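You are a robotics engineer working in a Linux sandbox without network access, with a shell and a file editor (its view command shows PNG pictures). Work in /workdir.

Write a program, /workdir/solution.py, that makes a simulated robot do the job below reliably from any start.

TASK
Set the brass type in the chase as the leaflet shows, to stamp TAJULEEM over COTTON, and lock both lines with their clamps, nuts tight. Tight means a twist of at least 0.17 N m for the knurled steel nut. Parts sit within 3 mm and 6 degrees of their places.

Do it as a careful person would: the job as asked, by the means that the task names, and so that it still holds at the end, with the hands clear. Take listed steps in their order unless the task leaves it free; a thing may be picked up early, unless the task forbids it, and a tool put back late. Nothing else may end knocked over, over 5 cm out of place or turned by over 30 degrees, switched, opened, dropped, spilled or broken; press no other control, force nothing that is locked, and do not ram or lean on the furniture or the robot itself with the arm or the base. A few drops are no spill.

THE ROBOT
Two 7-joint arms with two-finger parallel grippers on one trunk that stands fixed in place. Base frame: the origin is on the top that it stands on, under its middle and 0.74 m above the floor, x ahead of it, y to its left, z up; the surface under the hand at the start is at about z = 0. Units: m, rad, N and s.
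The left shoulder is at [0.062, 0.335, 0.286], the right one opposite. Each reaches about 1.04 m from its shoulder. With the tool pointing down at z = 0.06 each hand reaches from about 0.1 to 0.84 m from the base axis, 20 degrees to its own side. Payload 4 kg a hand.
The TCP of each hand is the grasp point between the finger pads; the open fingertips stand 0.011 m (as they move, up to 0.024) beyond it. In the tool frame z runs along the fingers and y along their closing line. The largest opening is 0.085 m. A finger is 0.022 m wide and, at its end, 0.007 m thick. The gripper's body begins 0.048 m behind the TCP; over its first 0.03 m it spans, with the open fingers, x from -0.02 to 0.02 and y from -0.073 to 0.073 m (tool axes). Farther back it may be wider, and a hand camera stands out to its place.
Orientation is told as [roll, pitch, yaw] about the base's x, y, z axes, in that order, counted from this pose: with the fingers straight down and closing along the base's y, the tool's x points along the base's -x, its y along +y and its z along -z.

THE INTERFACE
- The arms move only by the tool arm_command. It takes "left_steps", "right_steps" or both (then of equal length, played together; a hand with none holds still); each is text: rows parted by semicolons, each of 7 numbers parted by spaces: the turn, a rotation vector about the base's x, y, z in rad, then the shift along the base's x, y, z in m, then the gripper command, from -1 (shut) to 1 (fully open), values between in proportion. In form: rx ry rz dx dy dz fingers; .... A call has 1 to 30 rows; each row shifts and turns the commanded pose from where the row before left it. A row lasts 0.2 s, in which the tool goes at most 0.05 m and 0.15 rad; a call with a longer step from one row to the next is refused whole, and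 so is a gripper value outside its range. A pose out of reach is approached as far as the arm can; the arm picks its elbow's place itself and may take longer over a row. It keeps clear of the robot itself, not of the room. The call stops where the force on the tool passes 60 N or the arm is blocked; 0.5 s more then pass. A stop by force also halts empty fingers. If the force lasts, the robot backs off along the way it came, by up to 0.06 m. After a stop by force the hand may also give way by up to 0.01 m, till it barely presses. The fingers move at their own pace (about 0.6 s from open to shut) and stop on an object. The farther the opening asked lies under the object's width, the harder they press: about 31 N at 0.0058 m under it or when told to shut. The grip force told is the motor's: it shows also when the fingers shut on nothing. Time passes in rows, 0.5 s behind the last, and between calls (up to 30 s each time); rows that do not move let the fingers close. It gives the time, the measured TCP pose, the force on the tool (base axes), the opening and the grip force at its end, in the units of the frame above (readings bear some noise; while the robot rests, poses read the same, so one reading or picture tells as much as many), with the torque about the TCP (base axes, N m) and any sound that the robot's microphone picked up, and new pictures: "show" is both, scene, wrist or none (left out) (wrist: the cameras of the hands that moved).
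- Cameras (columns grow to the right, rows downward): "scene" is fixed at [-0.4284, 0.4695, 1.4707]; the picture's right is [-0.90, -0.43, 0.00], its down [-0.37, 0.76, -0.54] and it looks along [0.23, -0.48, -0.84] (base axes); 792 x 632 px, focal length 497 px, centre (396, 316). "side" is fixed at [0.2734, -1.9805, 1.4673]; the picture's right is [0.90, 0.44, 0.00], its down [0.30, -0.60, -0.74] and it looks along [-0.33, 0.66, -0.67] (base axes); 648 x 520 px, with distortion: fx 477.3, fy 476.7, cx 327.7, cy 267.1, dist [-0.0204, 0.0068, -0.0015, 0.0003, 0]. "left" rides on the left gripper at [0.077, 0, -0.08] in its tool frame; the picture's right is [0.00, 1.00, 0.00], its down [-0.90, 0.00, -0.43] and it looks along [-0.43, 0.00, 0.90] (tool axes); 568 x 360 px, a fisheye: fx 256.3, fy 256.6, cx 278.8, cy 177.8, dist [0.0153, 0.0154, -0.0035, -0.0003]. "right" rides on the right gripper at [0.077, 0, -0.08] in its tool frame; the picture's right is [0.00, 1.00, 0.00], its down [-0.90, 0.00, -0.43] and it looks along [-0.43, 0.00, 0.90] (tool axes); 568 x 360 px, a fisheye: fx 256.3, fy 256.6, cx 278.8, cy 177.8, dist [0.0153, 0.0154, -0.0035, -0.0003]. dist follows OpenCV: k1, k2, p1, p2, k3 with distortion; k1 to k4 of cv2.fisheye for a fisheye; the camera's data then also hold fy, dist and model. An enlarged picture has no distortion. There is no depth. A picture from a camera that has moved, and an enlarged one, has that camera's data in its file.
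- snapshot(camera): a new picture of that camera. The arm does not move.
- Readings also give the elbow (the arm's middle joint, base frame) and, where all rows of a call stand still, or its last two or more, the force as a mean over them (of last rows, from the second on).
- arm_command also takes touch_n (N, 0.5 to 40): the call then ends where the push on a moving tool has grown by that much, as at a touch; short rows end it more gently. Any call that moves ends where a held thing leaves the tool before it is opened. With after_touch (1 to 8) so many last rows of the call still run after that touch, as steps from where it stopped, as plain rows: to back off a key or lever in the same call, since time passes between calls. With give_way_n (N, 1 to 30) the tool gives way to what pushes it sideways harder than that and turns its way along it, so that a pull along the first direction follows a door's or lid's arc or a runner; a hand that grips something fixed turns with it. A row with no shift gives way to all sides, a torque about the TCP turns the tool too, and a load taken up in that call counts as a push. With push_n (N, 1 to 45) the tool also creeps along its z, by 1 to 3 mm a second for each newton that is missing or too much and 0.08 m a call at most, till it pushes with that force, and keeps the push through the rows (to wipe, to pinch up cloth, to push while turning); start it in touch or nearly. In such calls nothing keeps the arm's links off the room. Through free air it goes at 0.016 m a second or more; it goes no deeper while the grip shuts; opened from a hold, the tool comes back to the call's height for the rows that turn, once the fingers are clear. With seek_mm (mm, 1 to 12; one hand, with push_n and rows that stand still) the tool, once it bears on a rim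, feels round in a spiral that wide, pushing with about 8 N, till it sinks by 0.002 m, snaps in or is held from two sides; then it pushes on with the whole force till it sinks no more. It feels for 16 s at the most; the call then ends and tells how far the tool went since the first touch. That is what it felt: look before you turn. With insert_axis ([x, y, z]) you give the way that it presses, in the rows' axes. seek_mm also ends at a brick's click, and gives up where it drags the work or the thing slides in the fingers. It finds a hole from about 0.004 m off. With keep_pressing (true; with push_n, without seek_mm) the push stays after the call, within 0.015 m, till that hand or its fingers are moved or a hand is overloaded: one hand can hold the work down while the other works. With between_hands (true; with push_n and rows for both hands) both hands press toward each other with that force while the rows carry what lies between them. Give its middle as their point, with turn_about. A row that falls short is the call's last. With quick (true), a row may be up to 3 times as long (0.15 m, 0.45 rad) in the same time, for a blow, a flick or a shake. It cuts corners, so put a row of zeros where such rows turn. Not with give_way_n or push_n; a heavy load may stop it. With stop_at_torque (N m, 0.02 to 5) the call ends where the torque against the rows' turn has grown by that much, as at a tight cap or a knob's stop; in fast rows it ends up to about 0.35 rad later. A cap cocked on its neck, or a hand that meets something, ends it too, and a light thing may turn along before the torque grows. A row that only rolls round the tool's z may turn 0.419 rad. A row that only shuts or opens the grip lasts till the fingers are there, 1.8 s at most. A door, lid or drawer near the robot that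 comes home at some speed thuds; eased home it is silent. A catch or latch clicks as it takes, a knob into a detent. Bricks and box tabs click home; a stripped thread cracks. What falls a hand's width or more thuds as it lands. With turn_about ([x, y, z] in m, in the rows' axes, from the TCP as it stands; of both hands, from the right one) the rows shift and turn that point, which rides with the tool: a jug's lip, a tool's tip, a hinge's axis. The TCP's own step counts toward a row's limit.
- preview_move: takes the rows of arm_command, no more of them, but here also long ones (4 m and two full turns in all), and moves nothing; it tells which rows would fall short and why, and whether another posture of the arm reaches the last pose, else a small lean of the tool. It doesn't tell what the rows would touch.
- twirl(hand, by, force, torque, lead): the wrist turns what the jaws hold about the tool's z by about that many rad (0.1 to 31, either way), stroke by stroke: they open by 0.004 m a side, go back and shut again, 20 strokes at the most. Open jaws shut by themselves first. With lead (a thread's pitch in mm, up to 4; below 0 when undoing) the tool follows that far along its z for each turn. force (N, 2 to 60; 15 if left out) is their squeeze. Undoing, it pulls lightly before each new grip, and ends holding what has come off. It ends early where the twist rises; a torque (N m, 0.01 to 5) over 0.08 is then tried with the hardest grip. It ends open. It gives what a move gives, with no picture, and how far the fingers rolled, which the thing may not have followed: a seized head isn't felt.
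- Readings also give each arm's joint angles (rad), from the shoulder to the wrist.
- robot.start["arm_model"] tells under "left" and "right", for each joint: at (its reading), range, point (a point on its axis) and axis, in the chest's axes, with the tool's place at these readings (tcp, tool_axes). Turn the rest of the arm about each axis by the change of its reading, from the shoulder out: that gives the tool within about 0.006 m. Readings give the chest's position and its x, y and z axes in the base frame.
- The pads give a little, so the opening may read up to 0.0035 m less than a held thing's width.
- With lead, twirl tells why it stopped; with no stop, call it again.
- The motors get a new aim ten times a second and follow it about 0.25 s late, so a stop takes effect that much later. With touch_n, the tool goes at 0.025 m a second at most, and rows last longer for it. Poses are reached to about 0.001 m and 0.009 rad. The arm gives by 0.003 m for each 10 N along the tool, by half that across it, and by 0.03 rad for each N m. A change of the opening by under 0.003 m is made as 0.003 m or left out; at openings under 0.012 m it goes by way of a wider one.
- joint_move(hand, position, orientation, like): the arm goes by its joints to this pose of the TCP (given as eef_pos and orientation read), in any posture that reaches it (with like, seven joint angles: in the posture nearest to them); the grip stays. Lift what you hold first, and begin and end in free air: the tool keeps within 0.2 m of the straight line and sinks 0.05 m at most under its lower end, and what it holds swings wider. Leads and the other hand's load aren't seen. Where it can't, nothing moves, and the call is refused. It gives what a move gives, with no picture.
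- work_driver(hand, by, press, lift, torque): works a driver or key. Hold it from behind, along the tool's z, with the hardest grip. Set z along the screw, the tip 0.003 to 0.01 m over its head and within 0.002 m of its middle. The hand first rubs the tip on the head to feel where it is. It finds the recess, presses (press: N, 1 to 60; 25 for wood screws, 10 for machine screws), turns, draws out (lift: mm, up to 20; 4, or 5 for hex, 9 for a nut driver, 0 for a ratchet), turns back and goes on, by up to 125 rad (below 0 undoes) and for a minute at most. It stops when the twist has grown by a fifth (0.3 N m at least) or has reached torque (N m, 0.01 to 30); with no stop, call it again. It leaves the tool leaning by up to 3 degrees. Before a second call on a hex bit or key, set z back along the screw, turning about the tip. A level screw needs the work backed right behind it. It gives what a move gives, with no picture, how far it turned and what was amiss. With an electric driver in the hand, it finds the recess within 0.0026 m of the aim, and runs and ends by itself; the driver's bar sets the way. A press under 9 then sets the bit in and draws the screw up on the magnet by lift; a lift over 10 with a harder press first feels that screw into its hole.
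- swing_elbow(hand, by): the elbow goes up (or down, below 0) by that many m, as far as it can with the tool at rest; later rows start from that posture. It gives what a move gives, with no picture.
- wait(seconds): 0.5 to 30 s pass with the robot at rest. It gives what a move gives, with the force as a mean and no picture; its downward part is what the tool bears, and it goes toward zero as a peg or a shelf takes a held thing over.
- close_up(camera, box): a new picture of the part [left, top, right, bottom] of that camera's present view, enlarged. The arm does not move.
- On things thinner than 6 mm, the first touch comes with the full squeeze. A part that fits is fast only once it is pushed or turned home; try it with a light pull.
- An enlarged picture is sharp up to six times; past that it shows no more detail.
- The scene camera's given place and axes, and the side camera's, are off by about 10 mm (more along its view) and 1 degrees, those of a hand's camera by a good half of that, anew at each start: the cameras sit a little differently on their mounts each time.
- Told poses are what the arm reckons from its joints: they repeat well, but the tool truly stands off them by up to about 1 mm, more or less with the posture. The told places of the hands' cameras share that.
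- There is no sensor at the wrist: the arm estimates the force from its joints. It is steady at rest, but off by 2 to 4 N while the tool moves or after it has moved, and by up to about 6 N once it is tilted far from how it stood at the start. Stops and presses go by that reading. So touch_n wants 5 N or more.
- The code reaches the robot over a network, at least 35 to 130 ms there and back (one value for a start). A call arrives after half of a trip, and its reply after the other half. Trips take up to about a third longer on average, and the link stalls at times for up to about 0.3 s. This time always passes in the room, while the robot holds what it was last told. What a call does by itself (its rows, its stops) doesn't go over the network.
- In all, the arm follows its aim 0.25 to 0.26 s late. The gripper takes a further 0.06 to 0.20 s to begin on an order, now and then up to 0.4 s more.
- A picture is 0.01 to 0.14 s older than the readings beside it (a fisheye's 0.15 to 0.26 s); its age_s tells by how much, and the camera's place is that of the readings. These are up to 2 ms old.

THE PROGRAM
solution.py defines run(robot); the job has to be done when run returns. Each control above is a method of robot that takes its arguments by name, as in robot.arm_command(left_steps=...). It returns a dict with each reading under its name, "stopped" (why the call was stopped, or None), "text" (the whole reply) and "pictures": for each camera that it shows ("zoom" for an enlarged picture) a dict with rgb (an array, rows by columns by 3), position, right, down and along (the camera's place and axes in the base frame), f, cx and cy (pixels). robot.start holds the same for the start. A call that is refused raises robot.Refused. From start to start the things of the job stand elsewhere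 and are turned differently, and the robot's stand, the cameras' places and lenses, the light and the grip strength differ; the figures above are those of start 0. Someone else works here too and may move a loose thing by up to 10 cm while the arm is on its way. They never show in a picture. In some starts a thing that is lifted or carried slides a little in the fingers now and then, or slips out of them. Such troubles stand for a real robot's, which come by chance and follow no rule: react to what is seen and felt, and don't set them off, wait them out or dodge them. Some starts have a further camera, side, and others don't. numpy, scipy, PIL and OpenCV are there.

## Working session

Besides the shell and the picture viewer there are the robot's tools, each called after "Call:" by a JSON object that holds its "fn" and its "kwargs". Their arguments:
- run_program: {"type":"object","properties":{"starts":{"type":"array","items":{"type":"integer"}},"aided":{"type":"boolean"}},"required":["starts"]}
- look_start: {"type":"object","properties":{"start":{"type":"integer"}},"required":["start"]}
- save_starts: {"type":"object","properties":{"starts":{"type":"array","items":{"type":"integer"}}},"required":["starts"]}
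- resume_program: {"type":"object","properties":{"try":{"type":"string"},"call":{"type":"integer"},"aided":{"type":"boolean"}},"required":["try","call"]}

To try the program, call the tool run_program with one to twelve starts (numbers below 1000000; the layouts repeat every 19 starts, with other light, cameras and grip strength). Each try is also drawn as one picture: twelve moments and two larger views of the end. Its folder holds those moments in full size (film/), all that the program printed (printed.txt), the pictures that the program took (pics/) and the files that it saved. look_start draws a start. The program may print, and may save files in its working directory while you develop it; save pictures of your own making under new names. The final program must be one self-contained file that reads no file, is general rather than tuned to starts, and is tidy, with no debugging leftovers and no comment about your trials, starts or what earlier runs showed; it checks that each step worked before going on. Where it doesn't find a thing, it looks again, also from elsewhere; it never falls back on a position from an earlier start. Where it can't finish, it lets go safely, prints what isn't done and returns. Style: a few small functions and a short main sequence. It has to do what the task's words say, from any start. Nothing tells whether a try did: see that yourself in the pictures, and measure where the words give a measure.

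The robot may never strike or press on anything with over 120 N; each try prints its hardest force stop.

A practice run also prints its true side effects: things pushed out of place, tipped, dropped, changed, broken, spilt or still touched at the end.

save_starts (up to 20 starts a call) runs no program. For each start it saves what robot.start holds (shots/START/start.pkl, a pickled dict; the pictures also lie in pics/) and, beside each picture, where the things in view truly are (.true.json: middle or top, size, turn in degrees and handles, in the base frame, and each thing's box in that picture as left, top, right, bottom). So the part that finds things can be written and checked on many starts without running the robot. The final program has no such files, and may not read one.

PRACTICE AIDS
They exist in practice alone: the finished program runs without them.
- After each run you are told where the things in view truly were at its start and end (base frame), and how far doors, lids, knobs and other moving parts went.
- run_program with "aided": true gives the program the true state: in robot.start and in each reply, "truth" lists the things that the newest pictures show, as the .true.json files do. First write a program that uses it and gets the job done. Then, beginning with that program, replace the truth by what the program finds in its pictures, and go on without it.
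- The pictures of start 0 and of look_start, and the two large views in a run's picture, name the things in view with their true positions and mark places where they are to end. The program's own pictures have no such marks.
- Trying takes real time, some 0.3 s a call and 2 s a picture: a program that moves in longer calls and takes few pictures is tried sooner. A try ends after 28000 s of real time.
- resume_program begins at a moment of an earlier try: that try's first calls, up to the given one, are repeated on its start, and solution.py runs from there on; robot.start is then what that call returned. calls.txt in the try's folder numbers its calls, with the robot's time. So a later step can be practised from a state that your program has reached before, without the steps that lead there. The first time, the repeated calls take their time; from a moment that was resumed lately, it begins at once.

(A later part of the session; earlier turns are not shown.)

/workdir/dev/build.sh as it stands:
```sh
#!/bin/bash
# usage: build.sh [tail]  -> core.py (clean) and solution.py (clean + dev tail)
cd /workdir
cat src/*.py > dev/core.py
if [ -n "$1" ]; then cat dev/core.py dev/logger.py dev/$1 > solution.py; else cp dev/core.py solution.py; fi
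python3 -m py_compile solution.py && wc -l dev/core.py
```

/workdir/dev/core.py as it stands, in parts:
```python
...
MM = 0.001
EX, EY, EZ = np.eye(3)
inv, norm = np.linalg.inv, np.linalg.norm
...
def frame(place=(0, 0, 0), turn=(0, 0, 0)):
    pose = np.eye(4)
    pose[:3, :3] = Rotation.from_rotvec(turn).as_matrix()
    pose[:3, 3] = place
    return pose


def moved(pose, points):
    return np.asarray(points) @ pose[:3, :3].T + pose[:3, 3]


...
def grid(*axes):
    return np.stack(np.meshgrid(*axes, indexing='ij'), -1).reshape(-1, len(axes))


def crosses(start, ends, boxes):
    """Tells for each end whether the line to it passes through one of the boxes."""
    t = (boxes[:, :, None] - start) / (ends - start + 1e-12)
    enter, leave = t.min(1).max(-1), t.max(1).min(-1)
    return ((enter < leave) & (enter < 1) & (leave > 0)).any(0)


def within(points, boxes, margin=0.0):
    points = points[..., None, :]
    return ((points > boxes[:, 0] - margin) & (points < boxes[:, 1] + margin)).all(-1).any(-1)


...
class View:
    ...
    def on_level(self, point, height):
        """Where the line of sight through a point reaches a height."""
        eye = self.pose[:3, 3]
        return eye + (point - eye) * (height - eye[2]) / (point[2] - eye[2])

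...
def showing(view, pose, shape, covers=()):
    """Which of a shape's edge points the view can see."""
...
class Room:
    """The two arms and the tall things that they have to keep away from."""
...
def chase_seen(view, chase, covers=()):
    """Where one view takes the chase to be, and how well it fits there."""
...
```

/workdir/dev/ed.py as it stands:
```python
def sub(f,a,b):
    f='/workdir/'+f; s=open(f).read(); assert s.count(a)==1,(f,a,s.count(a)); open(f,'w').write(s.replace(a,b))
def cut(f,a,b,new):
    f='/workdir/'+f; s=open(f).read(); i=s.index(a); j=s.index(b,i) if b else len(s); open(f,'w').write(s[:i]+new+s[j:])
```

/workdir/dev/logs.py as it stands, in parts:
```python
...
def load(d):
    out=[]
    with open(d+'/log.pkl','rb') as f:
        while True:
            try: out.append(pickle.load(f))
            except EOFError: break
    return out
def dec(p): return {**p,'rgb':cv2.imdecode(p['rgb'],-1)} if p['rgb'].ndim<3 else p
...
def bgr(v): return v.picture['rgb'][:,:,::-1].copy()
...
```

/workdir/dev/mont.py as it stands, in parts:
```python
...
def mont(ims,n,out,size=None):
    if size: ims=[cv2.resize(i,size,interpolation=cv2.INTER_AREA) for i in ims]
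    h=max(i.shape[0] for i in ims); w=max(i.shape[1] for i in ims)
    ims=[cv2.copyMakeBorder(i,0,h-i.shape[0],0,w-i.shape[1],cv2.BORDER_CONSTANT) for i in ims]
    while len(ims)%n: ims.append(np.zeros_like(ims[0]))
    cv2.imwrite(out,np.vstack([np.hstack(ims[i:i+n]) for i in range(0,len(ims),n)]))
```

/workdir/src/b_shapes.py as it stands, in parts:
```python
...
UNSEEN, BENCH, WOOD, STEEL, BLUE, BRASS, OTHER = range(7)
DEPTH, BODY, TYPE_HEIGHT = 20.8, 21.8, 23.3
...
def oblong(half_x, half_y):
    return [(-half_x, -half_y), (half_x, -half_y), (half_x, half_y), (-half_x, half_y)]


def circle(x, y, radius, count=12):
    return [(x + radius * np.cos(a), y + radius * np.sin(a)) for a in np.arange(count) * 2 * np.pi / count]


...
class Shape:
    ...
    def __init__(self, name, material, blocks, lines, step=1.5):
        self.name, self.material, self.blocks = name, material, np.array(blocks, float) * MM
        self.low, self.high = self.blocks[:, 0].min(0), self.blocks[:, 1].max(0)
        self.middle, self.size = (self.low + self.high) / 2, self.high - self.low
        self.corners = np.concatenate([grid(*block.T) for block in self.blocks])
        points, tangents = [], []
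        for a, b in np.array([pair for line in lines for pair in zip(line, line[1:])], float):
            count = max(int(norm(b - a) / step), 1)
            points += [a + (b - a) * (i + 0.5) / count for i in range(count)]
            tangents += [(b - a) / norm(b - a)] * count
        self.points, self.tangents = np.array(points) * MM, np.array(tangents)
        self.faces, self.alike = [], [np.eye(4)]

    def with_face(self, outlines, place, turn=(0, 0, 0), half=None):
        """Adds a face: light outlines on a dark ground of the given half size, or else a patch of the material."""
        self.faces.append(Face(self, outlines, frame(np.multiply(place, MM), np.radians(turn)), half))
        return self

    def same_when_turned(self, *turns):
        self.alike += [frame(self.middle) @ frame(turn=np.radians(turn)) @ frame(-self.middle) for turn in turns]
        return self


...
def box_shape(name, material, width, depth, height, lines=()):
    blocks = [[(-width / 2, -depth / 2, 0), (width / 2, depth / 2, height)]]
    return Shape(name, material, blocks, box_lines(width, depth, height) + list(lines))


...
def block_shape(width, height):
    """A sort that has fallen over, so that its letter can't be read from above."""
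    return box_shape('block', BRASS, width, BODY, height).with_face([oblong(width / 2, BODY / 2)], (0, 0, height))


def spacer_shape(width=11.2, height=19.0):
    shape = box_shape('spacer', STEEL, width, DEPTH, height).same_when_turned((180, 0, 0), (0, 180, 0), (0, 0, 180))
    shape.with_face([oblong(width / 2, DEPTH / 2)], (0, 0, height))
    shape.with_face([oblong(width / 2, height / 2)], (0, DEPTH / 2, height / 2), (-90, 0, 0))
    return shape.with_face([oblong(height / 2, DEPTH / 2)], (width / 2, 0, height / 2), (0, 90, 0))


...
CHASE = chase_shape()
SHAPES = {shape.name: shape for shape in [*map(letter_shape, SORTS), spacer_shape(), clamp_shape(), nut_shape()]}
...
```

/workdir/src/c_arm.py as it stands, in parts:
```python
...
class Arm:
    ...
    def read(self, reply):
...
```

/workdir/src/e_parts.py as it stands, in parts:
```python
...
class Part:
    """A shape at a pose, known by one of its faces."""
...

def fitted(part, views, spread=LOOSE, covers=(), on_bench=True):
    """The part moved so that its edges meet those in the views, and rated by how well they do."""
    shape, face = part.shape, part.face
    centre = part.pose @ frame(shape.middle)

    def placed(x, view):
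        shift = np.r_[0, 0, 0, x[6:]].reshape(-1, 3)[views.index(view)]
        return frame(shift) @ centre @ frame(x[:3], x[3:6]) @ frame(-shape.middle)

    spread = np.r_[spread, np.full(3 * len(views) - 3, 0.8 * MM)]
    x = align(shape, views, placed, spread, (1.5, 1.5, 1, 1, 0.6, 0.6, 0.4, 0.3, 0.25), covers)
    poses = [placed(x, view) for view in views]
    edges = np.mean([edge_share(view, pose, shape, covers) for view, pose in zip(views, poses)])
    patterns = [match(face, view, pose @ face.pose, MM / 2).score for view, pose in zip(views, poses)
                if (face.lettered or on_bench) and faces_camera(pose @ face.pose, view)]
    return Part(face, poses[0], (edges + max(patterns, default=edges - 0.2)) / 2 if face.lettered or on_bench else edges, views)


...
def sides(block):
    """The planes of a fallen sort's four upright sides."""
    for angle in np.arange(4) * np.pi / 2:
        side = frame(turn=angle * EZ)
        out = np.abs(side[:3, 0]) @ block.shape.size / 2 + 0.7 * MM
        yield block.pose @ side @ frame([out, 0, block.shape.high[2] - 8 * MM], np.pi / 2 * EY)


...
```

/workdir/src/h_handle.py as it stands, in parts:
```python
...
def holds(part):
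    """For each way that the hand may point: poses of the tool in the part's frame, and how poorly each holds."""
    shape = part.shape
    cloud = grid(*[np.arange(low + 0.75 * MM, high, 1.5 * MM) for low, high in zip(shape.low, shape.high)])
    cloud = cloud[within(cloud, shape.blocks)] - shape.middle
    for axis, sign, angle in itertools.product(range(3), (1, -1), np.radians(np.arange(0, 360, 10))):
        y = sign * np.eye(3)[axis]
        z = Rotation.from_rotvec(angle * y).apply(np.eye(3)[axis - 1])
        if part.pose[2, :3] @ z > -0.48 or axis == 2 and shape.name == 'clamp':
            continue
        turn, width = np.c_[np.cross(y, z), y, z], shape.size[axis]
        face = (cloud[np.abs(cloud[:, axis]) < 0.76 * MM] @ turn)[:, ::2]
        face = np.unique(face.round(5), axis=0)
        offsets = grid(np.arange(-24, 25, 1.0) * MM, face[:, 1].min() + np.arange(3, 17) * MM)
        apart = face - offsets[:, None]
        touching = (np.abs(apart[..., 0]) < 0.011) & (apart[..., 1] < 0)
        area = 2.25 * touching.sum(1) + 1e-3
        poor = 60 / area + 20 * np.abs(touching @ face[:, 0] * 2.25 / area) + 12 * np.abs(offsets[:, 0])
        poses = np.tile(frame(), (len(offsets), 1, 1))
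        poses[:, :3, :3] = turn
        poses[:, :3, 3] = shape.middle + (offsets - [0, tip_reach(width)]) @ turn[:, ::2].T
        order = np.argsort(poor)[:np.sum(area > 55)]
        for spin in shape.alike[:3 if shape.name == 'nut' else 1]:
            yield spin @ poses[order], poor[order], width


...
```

View /workdir/m1.png

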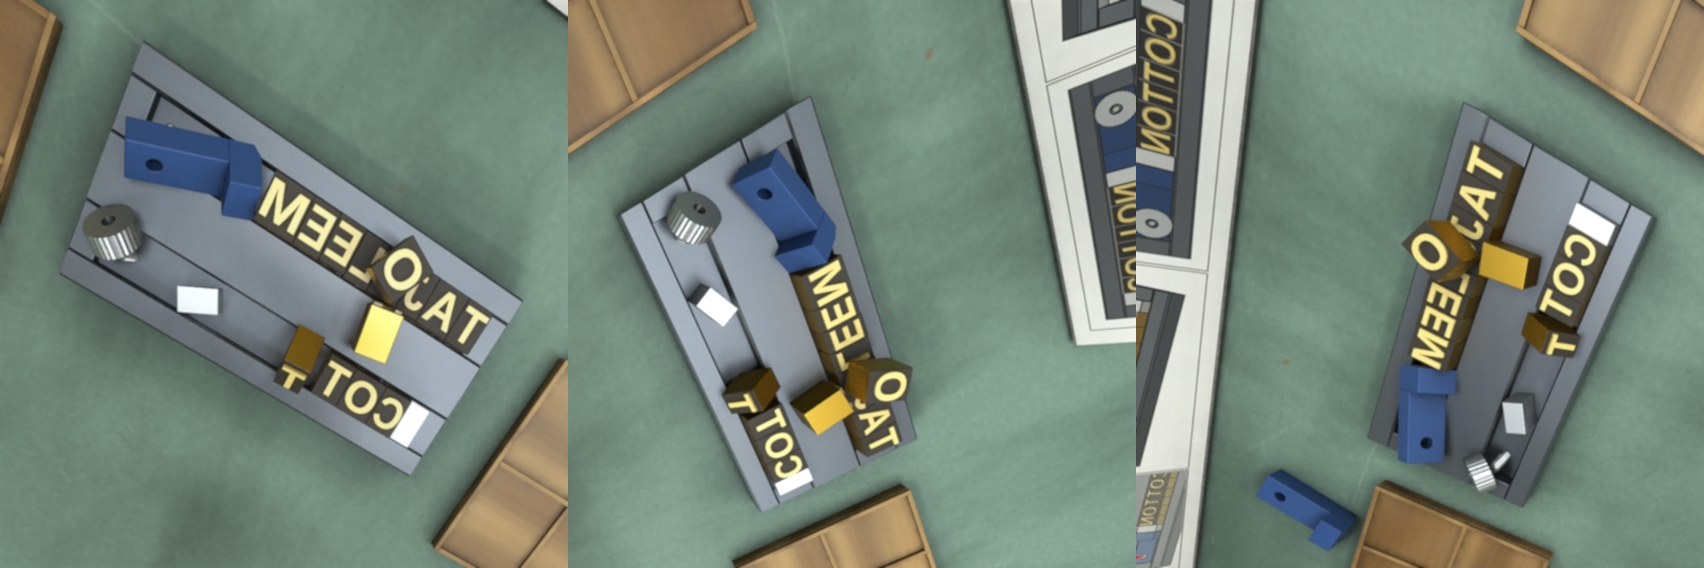

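```bash
cd /workdir && cat > src/e_qfallen.py <<'EOF'


# ---------------------------------------------------------------- finding a part that lies any way up

BINS = 12    # directions of edges that are told apart


def edge_maps(image):
    """For each direction, how plainly an edge runs that way near each point; at half the picture's size."""
    dx, dy = (cv2.Sobel(image, -1, *order).reshape(*image.shape[:2], -1) / 8 for order in [(1, 0), (0, 1)])
    xx, xy, yy = (cv2.GaussianBlur((a * b).sum(-1), (0, 0), 0.8) for a, b in [(dx, dx), (dx, dy), (dy, dy)])
    maps = [((s * s * xx - 2 * s * c * xy + c * c * yy) / (xx + yy + 5e-5)) ** 8
            for c, s in np.float32(circle(0, 0, 1, 2 * BINS)[:BINS])]
    return np.array([cv2.GaussianBlur(cv2.dilate(values, np.ones((3, 3))), (0, 0), 1)[::2, ::2] for values in maps])


def edge_pixels(view, pose, shape, seen):
    """Where some of a shape's edge points show, and the edge's run at each."""
    points = moved(pose, shape.points[seen])
    pixels = view.pixels(points)
    return pixels, view.pixels(points + MM * shape.tangents[seen] @ pose[:3, :3].T) - pixels


def bin_of(angles):
    return np.int32(np.round(angles * BINS / np.pi)) % BINS


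def new_edges(view, known):
    """Edge maps of a picture, with the edges of the known things toned down."""
    drawing = np.zeros(view.image.shape[:2], np.uint8)
    for shape, pose in known:
        pixels, runs = edge_pixels(view, pose, shape, showing(view, pose, shape, [(p, s.blocks) for s, p in known if p is not pose]))
        lines = np.int32(16 * np.stack([pixels - shape.step / 2 * runs, pixels + shape.step / 2 * runs], 1))
        cv2.polylines(drawing, lines, False, 255, 1, cv2.LINE_AA, 4)
    return edge_maps(view.image) * (1 - 0.75 * edge_maps(cv2.GaussianBlur(drawing / np.float32(255), (0, 0), 0.8)))


def outlook_turns(shape, count=340):
    """Turns that show a shape from every side that makes a difference."""
    heights, angles = 1 - (2 * np.arange(count) + 1) / count, np.arange(count) * 2.39996
    sights = np.c_[np.sqrt(1 - heights ** 2)[:, None] * np.c_[np.cos(angles), np.sin(angles)], heights]
    firsts = np.argmax([sights @ pose[:3, :3] @ [0.8, 0.5, 0.3] for pose in shape.alike], axis=0) == 0
    return [frame(turn=Rotation.align_vectors([EZ], [sight])[0].as_rotvec()) @ frame(-shape.middle) for sight in sights[firsts]]


def outline_matches(view, maps, shape, area):
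    """Poses, with the middle at one of the area's points, in which the shape's edges meet new ones in one picture."""
    depth, size = np.median(moved(inv(view.pose), area)[:, 2]), maps.shape[1:]
    scale = view.picture['f'] / depth / 2
    edge = int(scale * norm(shape.size) / 2) + 3
    columns, rows = np.clip(np.int32(view.pixels(area).T / 2), 0, np.c_[size[::-1],].reshape(2, 1) - 1)
    levels = np.pad(np.uint8(4.5 * maps), [(0, 0), (edge, edge), (edge, edge)])[:, rows.min():, columns.min():]
    windows = np.lib.stride_tricks.sliding_window_view(levels, (np.ptp(rows) + 1, np.ptp(columns) + 1), (1, 2))
    found = []
    for turn in outlook_turns(shape):
        eye = moved(inv(turn), -depth * EZ)
        seen = np.flatnonzero(~crosses(eye, shape.points, shape.blocks + np.array([[1], [-1]]) * 0.15 * MM))
        seen = seen[np.linspace(0, len(seen) - 1, 48).astype(int)]
        points, runs = moved(turn, shape.points[seen]), shape.tangents[seen] @ turn[:2, :3].T
        offsets = scale * (points[:, 0] + 1j * points[:, 1]) * depth / (depth + points[:, 2])
        for angle in np.arange(4 * BINS) * np.pi / (2 * BINS):
            at = offsets * np.exp(1j * angle) + (edge + 0.5) * (1 + 1j)
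            bins = bin_of(np.arctan2(runs[:, 1], runs[:, 0]) + angle)
            sums = windows[bins, np.int32(at.imag), np.int32(at.real)].sum(0, dtype=np.uint8)[rows - rows.min(), columns - columns.min()]
            found.append((sums.max(), sums.argmax(), angle, turn))
    poses = []
    for _, index, angle, turn in sorted(found, key=lambda item: -int(item[0]))[:200]:
        ray = moved(inv(view.pose), area[index])
        poses.append(view.pose @ frame(ray, np.cross(EZ, ray / norm(ray))) @ frame(turn=angle * EZ) @ turn)
    return poses


def edge_support(views, maps, shape, pose, shifts):
    """How much of the shape's edges lie on new edges in the pictures, for each of some shifts of its pose."""
    shares = []
    for view, values in zip(views, maps):
        seen = showing(view, pose, shape)
        runs = edge_pixels(view, pose, shape, seen)[1]
        pixels = np.clip(np.int32(view.pixels(moved(pose, shape.points[seen]) + shifts[:, None]) / 2 + 0.5), 0, np.subtract(values.shape[:0:-1], 1))
        shares.append(values[bin_of(np.arctan2(runs[:, 1], runs[:, 0])), pixels[..., 1], pixels[..., 0]].sum(1) / (seen.sum() + 10))
    return np.mean(shares, axis=0)


def locate(shape, views, known, area):
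    """The likeliest pose of a shape that lies over an area, among known things, from pictures of several sides."""
    maps = [new_edges(view, known) for view in views]
    covers = [(pose, thing.blocks) for thing, pose in known]
    inside = shape.cloud[within(shape.cloud, shape.blocks, -2 * MM)][::5]

    def clear(points):
        return np.mean(np.any([within(moved(inv(pose), points), blocks) for pose, blocks in covers], axis=0), axis=-1) < 0.06

    tries = []
    for view, values in zip(views, maps):
        for pose in outline_matches(view, values, shape, area):
            middle = moved(pose, shape.middle)
            shifts = np.array([view.on_level(middle, z) - middle for z in np.arange(6, 46, 1.5) * MM])
            support = edge_support(views, maps, shape, pose, shifts) * clear(moved(pose, inside) + shifts[:, None])
            tries.append((support.max(), frame(shifts[support.argmax()]) @ pose))
    parts = [fitted(Part(shape.faces[0], pose), views, covers=covers, on_bench=False, shake=0.2 * MM) for _, pose in sorted(tries, key=lambda item: -item[0])[:20]]
    for part in parts:
        part.edges = part.score  # DEV
        part.score = edge_support(views, maps, shape, part.pose, np.zeros((1, 3)))[0] * clear(moved(part.pose, inside))
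    return sorted(parts, key=lambda part: -part.score)
EOF
cd dev && python3 - <<'EOF'
from ed import *
sub('src/b_shapes.py', "        self.faces, self.alike = [], [np.eye(4)]\n", """        cloud = grid(*[np.arange(low + 0.75 * MM, high, 1.5 * MM) for low, high in zip(self.low, self.high)])
        self.cloud, self.step = cloud[within(cloud, self.blocks)], step
        self.faces, self.alike = [], [np.eye(4)]
""")
sub('src/h_handle.py', """    cloud = grid(*[np.arange(low + 0.75 * MM, high, 1.5 * MM) for low, high in zip(shape.low, shape.high)])
    cloud = cloud[within(cloud, shape.blocks)] - shape.middle
""", "    cloud = shape.cloud - shape.middle\n")
sub('src/e_parts.py', "covers=(), on_bench=True):", "covers=(), on_bench=True, shake=0.8 * MM):")
sub('src/e_parts.py', "np.full(3 * len(views) - 3, 0.8 * MM)", "np.full(3 * len(views) - 3, shake)")
sub('src/b_shapes.py', '''    return box_shape('block', BRASS, width, BODY, height).with_face([oblong(width / 2, BODY / 2)], (0, 0, height))
''', '''    return box_shape('block', BRASS, width, BODY, height).with_face([oblong(width / 2, BODY / 2)], (0, 0, height))


def plain_shape(shape):
    """What shows of a part whichever way it lies: of a sort, only its body."""
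    if shape.material != BRASS:
        return shape
    return block_shape(shape.size[0] / MM, DEPTH).same_when_turned((180, 0, 0), (0, 180, 0), (0, 0, 180))
''')
open('/workdir/dev/t27.py','w').write('''import sys,time; sys.path.insert(0,'/workdir/dev')
from logs import *
def state_room(d,k):
    st=[r for n,kw,r in load(d) if n=='note' and r[0]=='state' and r[2]==k][0]; s=st[3]['start']
    s['pictures']={c:{**p,'rgb':np.zeros(p['rgb'],np.uint8)} for c,p in s['pictures'].items()}
    room=Room(types.SimpleNamespace(start=s)); room.middle,room.leaflet,room.chase=st[3]['room']
    room.locked=[(SHAPES[a],p) for a,p in st[3]['locked']]
    for a,v in zip(room.arms,st[3]['arms']): a.__dict__.update(v)
    return room
if __name__=='__main__':
  room=state_room('runs/026_start0',12); arms={a.name:a for a in room.arms}
  sets=[]
  for name,kw,r in load('runs/027_start0')[1:]:
    if name=='note': sets.append((r[2],[]))
    elif isinstance(r,dict):
        if 'left_eef_pos' in r: [a.read(r) for a in room.arms]
        if name=='close_up' and sets and len(sets[-1][1])<3: sets[-1][1].append(View(arms[kw['camera']],dec(r['pictures']['zoom'])))
  known=[(CHASE,room.chase)]+[(s,room.chase@p) for s,p in room.locked]
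  area=moved(room.chase,grid(np.arange(-110,111,0.8),np.arange(-60,61,0.8),[24])*MM)
  ims=[]
  for name,views in sets:
    t=time.time()
    for v in views:
        seen,fit=chase_seen(v,room.chase,room.covers(room.chase)); v.told=room.chase@inv(seen)@v.told
    shape=plain_shape(SHAPES[name])
    P=locate(shape,views,known,area); p=P[0]
    print(name,round(time.time()-t,1),'s',[(round(float(q.score),2),round(float(q.edges),2)) for q in P[:20:4]],(moved(inv(room.chase),p.middle)/MM).round(1),p.pose[2,:3].round(2))
    for v in views:
        im=cv2.resize(bgr(v),None,fx=3,fy=3,interpolation=cv2.INTER_CUBIC)
        for q in v.pixels(moved(p.pose,shape.points[showing(v,p.pose,shape)])): cv2.circle(im,tuple(np.int32(np.round(q*3+1))),2,(0,0,255),-1)
        c=np.int32(v.pixels(p.middle)*3); h=150 if name!='clamp' else 260; im=cv2.copyMakeBorder(im,h,h,h,h,0)[c[1]:c[1]+2*h,c[0]:c[0]+2*h]; ims.append(cv2.resize(im,(270,270),interpolation=cv2.INTER_AREA))
    known.append((shape,p.pose))
  mont(ims,6,'/workdir/m1.png')
''')
EOF
cd /workdir && dev/build.sh && python3 dev/t27.py
```

```text
1542 dev/core.py
T 8.5 s [(0.63, 0.71), (0.62, 0.55), (0.62, 0.54), (0.62, 0.54), (0.61, 0.49)] [ 17.9 -27.2  21.9] [-0.   -0.67  0.74]
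O 9.1 s [(0.45, 0.48), (0.35, 0.35), (0.33, 0.27), (0.31, 0.37), (0.27, 0.16)] [45.5 19.4 42.6] [-0.06 -1.   -0.01]
N 9.1 s [(0.67, 0.73), (0.67, 0.73), (0.67, 0.73), (0.62, 0.48), (0.57, 0.42)] [43.8  2.3 27.6] [-0.   -0.01 -1.  ]
spacer 7.8 s [(0.58, 0.48), (0.57, 0.52), (0.55, 0.42), (0.55, 0.47), (0.54, 0.43)] [-37.1 -27.4  18.1] [-0.01 -0.99 -0.11]
clamp 25.4 s [(0.66, 0.59), (0.43, 0.24), (0.37, 0.15), (0.35, 0.17), (0.32, 0.15)] [-60.   17.9  27.6] [-0.27  0.79  0.56]
nut 4.8 s [(0.45, 0.5), (0.37, 0.26), (0.36, 0.26), (0.34, 0.27), (0.32, 0.24)] [-81.  -20.3  27.1] [-0.79 -0.19  0.58]
```

View /workdir/m1.png

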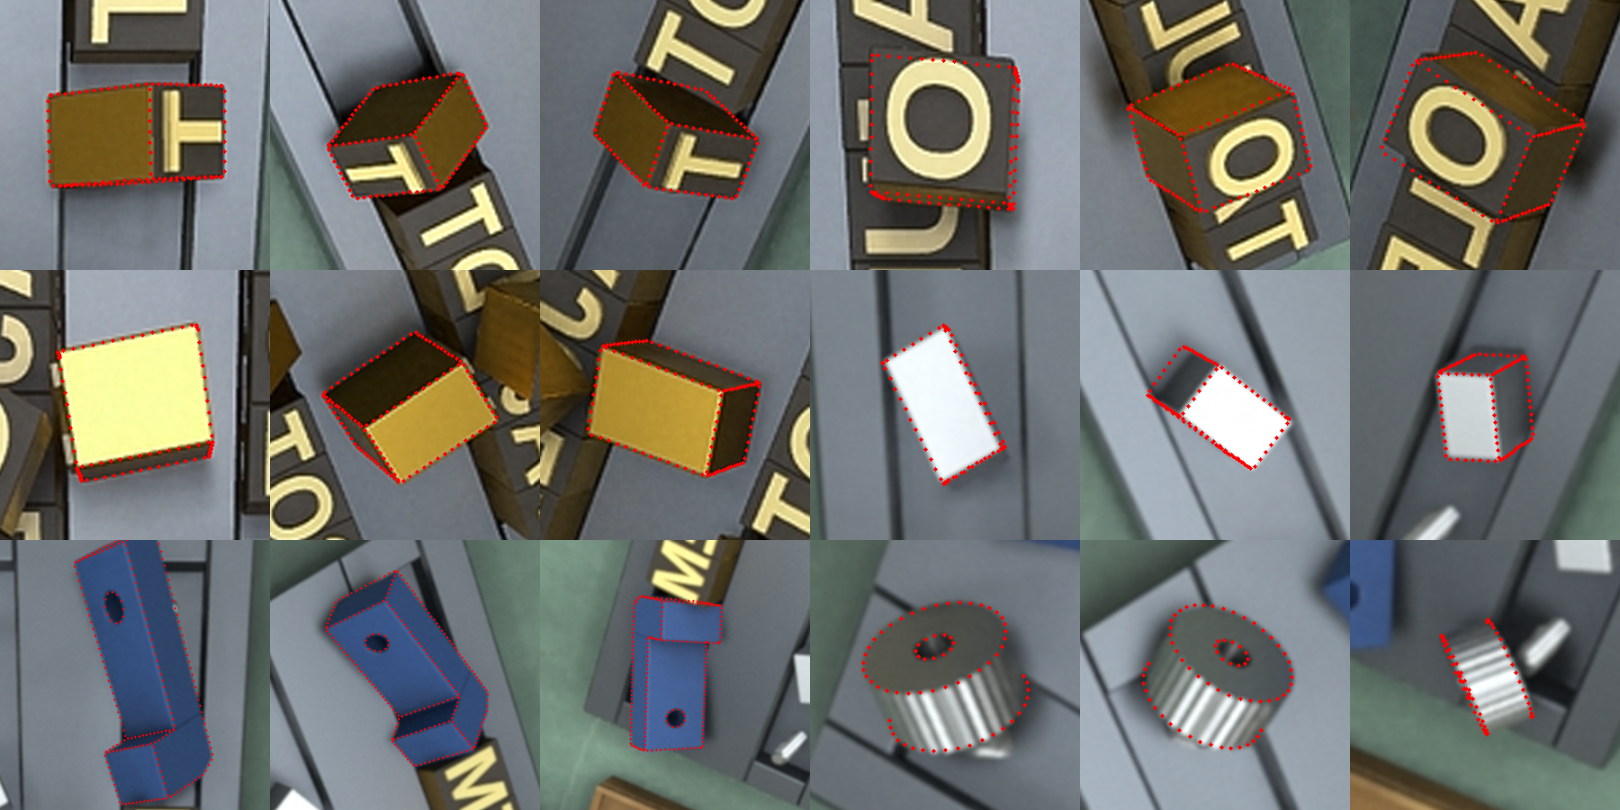

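```bash
cd /workdir && wc -l src/*.py && cat src/a_base.py src/b_shapes.py
```

```text
   74 src/a_base.py
  158 src/b_shapes.py
  164 src/c_arm.py
   80 src/d_view.py
   64 src/e_fit.py
  153 src/e_parts.py
  104 src/e_qfallen.py
  144 src/f_room.py
  159 src/g_search.py
  346 src/h_handle.py
   96 src/z_main.py
 1542 total
"""Sets two lines of brass type in a chase and locks them with clamps and nuts."""
import collections
import contextlib
import functools
import itertools

import cv2
import numpy as np
from scipy.spatial.transform import Rotation, Slerp

MM = 0.001
EX, EY, EZ = np.eye(3)
inv, norm = np.linalg.inv, np.linalg.norm


class Trouble(Exception):
    """A step did not work out; the message says how."""


class Stuck(Exception):
    """The job can't go on; the message says why."""


# ---------------------------------------------------------------- geometry

def frame(place=(0, 0, 0), turn=(0, 0, 0)):
    pose = np.eye(4)
    pose[:3, :3] = Rotation.from_rotvec(turn).as_matrix()
    pose[:3, 3] = place
    return pose


def moved(pose, points):
    return np.asarray(points) @ pose[:3, :3].T + pose[:3, 3]


def all_moved(poses, points):
    return np.einsum('nij,kj->nki', poses[:, :3, :3], points) + poses[:, None, :3, 3]


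def turn_of(pose):
    return Rotation.from_matrix(pose[:3, :3]).as_rotvec()


def yaw_of(pose):
    return np.arctan2(pose[1, 0] - pose[0, 1], pose[0, 0] + pose[1, 1])


def wrapped(angle):
    return (angle + np.pi) % (2 * np.pi) - np.pi


def near(pose, other, distance, angle):
    between = inv(pose) @ other
    return norm(between[:3, 3]) < distance and norm(turn_of(between)) < angle


def grid(*axes):
    return np.stack(np.meshgrid(*axes, indexing='ij'), -1).reshape(-1, len(axes))


def crosses(start, ends, boxes):
    """Tells for each end whether the line to it passes through one of the boxes."""
    t = (boxes[:, :, None] - start) / (ends - start + 1e-12)
    enter, leave = t.min(1).max(-1), t.max(1).min(-1)
    return ((enter < leave) & (enter < 1) & (leave > 0)).any(0)


def within(points, boxes, margin=0.0):
    points = points[..., None, :]
    return ((points > boxes[:, 0] - margin) & (points < boxes[:, 1] + margin)).all(-1).any(-1)


DOWN = frame(turn=np.pi * EY)


# ---------------------------------------------------------------- the things of the job, in mm

UNSEEN, BENCH, WOOD, STEEL, BLUE, BRASS, OTHER = range(7)
DEPTH, BODY, TYPE_HEIGHT = 20.8, 21.8, 23.3
CHANNEL, FLOOR, RAILS, STOP, STUD, STUD_TOP = 26.15, 7.1, 16.9, 87.5, -74.1, 28.4
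HOLE, TAIL = -16.0, 10.8
# Width of each sort, and the outlines of its mirrored letter in tenths of a mm.
SORTS = {
    'T': (13.8, '-14,-75 -14,51 -57,51 -57,75 57,75 57,51 14,51 14,-75'),
    'A': (16.3, '-69,-75 -18,75 18,75 69,-75 40,-75 26,-37 -26,-37 -40,-75|20,-12 0,47 -20,-12'),
    'J': (11.2, '21,-70 5,-75 -14,-74 -28,-67 -39,-54 -44,-30 -44,75 10,75 10,51 -15,51 -16,-33 -12,-45 -3,-51 '
                '10,-46 18,-30 44,-34 37,-56'),
    'U': (15.4, '-65,75 -34,75 -33,-28 -21,-45 0,-51 21,-45 33,-28 34,75 65,75 66,-23 57,-52 36,-69 0,-75 '
                '-36,-69 -57,-52 -66,-23'),
    'L': (12.3, '-50,-75 -50,-51 21,-51 21,75 50,75 50,-75'),
    'E': (13.0, '-54,-75 -54,-51 25,-51 25,-11 -44,-11 -44,13 25,13 25,51 -50,51 -50,75 54,75 54,-75'),
    'M': (19.3, '-85,-75 -85,75 -38,75 0,-32 38,75 85,75 85,-75 54,-75 54,39 13,-75 -13,-75 -54,39 -54,-75'),
    'C': (14.6, '-4,-75 -37,-68 -53,-54 -61,-32 -39,-24 -26,-45 -5,-51 17,-43 30,-22 33,5 27,33 14,48 -5,52 '
                '-26,45 -39,28 -61,37 -51,58 -32,71 -4,75 31,65 50,47 61,14 59,-20 48,-48 27,-68'),
    'O': (17.1, '0,75 30,70 54,54 69,30 74,0 69,-30 54,-54 30,-70 0,-75 -30,-70 -54,-54 -69,-30 -74,0 -69,30 '
                '-54,54 -30,70|0,51 23,45 38,26 42,0 38,-26 23,-45 0,-51 -23,-45 -38,-26 -42,0 -38,26 -23,45'),
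    'N': (15.8, '-68,-75 -68,75 -38,75 -38,-36 29,75 68,75 68,-75 38,-75 38,36 -29,-75')}


def loop(corners, z):
    return [(x, y, z) for x, y in [*corners, corners[0]]]


def oblong(half_x, half_y):
    return [(-half_x, -half_y), (half_x, -half_y), (half_x, half_y), (-half_x, half_y)]


def circle(x, y, radius, count=12):
    return [(x + radius * np.cos(a), y + radius * np.sin(a)) for a in np.arange(count) * 2 * np.pi / count]


def box_lines(width, depth, height):
    corners = oblong(width / 2, depth / 2)
    return [loop(corners, 0), loop(corners, height)] + [[(*c, 0), (*c, height)] for c in corners]


class Shape:
    """A thing's solid blocks, the edges that show on it and the faces by which it is known."""

    def __init__(self, name, material, blocks, lines, step=1.5):
        self.name, self.material, self.blocks = name, material, np.array(blocks, float) * MM
        self.low, self.high = self.blocks[:, 0].min(0), self.blocks[:, 1].max(0)
        self.middle, self.size = (self.low + self.high) / 2, self.high - self.low
        self.corners = np.concatenate([grid(*block.T) for block in self.blocks])
        points, tangents = [], []
        for a, b in np.array([pair for line in lines for pair in zip(line, line[1:])], float):
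            count = max(int(norm(b - a) / step), 1)
            points += [a + (b - a) * (i + 0.5) / count for i in range(count)]
            tangents += [(b - a) / norm(b - a)] * count
        self.points, self.tangents = np.array(points) * MM, np.array(tangents)
        cloud = grid(*[np.arange(low + 0.75 * MM, high, 1.5 * MM) for low, high in zip(self.low, self.high)])
        self.cloud, self.step = cloud[within(cloud, self.blocks)], step
        self.faces, self.alike = [], [np.eye(4)]

    def with_face(self, outlines, place, turn=(0, 0, 0), half=None):
        """Adds a face: light outlines on a dark ground of the given half size, or else a patch of the material."""
        self.faces.append(Face(self, outlines, frame(np.multiply(place, MM), np.radians(turn)), half))
        return self

    def same_when_turned(self, *turns):
        self.alike += [frame(self.middle) @ frame(turn=np.radians(turn)) @ frame(-self.middle) for turn in turns]
        return self


class Face:
    PIXEL = 0.5

    def __init__(self, shape, outlines, pose, half):
        self.shape, self.pose, self.lettered = shape, pose, half is not None
        self.height = -moved(inv(pose), shape.corners)[:, 2].min()
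        self.half = np.int32(np.divide(half or np.abs(outlines[0]).max(0) + 2.5, self.PIXEL))
        size = 2 * self.half + 1
        fine = np.zeros(4 * size[::-1], np.float32)
        cv2.fillPoly(fine, [np.int32(np.round(4 * (np.divide(o, self.PIXEL) + self.half) + 1.5)) for o in outlines], 1)
        pattern = cv2.GaussianBlur(cv2.resize(fine, size, interpolation=cv2.INTER_AREA), (0, 0), 0.8)
        self.pattern = (pattern - pattern.mean()) / (pattern.std() * pattern.size)


def box_shape(name, material, width, depth, height, lines=()):
    blocks = [[(-width / 2, -depth / 2, 0), (width / 2, depth / 2, height)]]
    return Shape(name, material, blocks, box_lines(width, depth, height) + list(lines))


def letter_shape(name):
    width, text = SORTS[name]
    outlines = [np.array([pair.split(',') for pair in part.split()], float) / 10 for part in text.split('|')]
    shape = box_shape(name, BRASS, width, DEPTH, BODY, [loop(o, TYPE_HEIGHT) for o in outlines])
    shape.with_face(outlines, (0, 0, TYPE_HEIGHT), half=(width / 2 - 0.2, DEPTH / 2 - 0.7))
    return shape.same_when_turned((0, 0, 180)) if name in 'ON' else shape


def block_shape(width, height):
    """A sort that has fallen over, so that its letter can't be read from above."""
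    return box_shape('block', BRASS, width, BODY, height).with_face([oblong(width / 2, BODY / 2)], (0, 0, height))


def plain_shape(shape):
    """What shows of a part whichever way it lies: of a sort, only its body."""
    if shape.material != BRASS:
        return shape
    return block_shape(shape.size[0] / MM, DEPTH).same_when_turned((180, 0, 0), (0, 180, 0), (0, 0, 180))


def spacer_shape(width=11.2, height=19.0):
    shape = box_shape('spacer', STEEL, width, DEPTH, height).same_when_turned((180, 0, 0), (0, 180, 0), (0, 0, 180))
    shape.with_face([oblong(width / 2, DEPTH / 2)], (0, 0, height))
    shape.with_face([oblong(width / 2, height / 2)], (0, DEPTH / 2, height / 2), (-90, 0, 0))
    return shape.with_face([oblong(height / 2, DEPTH / 2)], (width / 2, 0, height / 2), (0, 90, 0))


def clamp_shape(end=27.9, neck=14.0, height=20.0):
    y = DEPTH / 2
    side = [(-end, 0), (end - 2.5, 0), (end, 4.7), (end, height), (neck, height), (neck, TAIL), (-end, TAIL)]
    lines = [[(x, at, z) for x, z in side + side[:1]] for at in (-y, y)] + [[(x, -y, z), (x, y, z)] for x, z in side]
    lines += [loop(circle(HOLE, 0, 3.5), z) for z in (0, TAIL)]
    shape = Shape('clamp', BLUE, [[(-end, -y, 0), (end - 2.5, y, TAIL)], [(neck, -y, 4.7), (end, y, height)]], lines)
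    for turn, z in [((0, 0, 0), TAIL), ((0, 0, 180), TAIL), ((180, 0, 0), 0), ((0, 180, 0), 0)]:
        shape.with_face([oblong(end, y)], (0, 0, z), turn)
    for sign in (-1, 1):
        outline = [(x, sign * (z - height / 2)) for x, z in side]
        shape.with_face([outline], (0, -sign * y, height / 2), (sign * 90, 0, 0))
    return shape


def nut_shape(radius=12.1, height=10.0):
    rim, hole = circle(0, 0, radius, 36), circle(0, 0, 3.3)
    blocks = [[(-x, -y, 0), (x, y, height)] for x, y in circle(0, 0, radius, 24)[1:6:2]]
    shape = Shape('nut', STEEL, blocks, [loop(rim, 0), loop(rim, height), loop(hole, height)])
    shape.same_when_turned(*[(0, 0, angle) for angle in range(30, 360, 30)])
    return shape.with_face([rim, hole], (0, 0, height))


def chase_shape(end=99.2, side=49.3, half=10.9, bevel=1.1):
    blocks, lines = [[(-end, -side, 0), (end, side, FLOOR)]], []
    for low, high in [(-side - bevel, -CHANNEL - half), (half - CHANNEL, CHANNEL - half), (CHANNEL + half, side + bevel)]:
        blocks += [[(-end, max(low, -side), 0), (end, min(high, side), RAILS - bevel)]]
        lines += [loop([(x, y + (low + high) / 2) for x, y in oblong(end, (high - low) / 2 - bevel)], RAILS)]
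        lines += [[(-STOP, y, z), (STOP, y, z)] for y in (low, high) if abs(y) < side for z in (FLOOR, RAILS - bevel)]
    for y in (-CHANNEL, CHANNEL):
        blocks += [[(low, y - half, 0), (high, y + half, RAILS)] for low, high in [(-end, -STOP), (STOP, end)]]
        lines += [[(x, y - 9, RAILS), (x, y + 9, RAILS)] for x in (-end, -STOP, STOP, end)]
        lines += [[(x, y - 9, FLOOR), (x, y + 9, FLOOR)] for x in (-STOP, STOP)]
        blocks += [[(STUD - 2, y - 2, 0), (STUD + 2, y + 2, STUD_TOP)]]
        lines += [loop(circle(STUD, y, 2.35), STUD_TOP)]
    return Shape('chase', STEEL, blocks, lines, step=3)


CHASE = chase_shape()
SHAPES = {shape.name: shape for shape in [*map(letter_shape, SORTS), spacer_shape(), clamp_shape(), nut_shape()]}
BLOCKS = [block_shape(DEPTH, 11.2)] + [block_shape(width, DEPTH) for width in (11.2, 13, 15, 17, 19)]
FACES = [face for shape in [*SHAPES.values(), *BLOCKS] for face in shape.faces]
```

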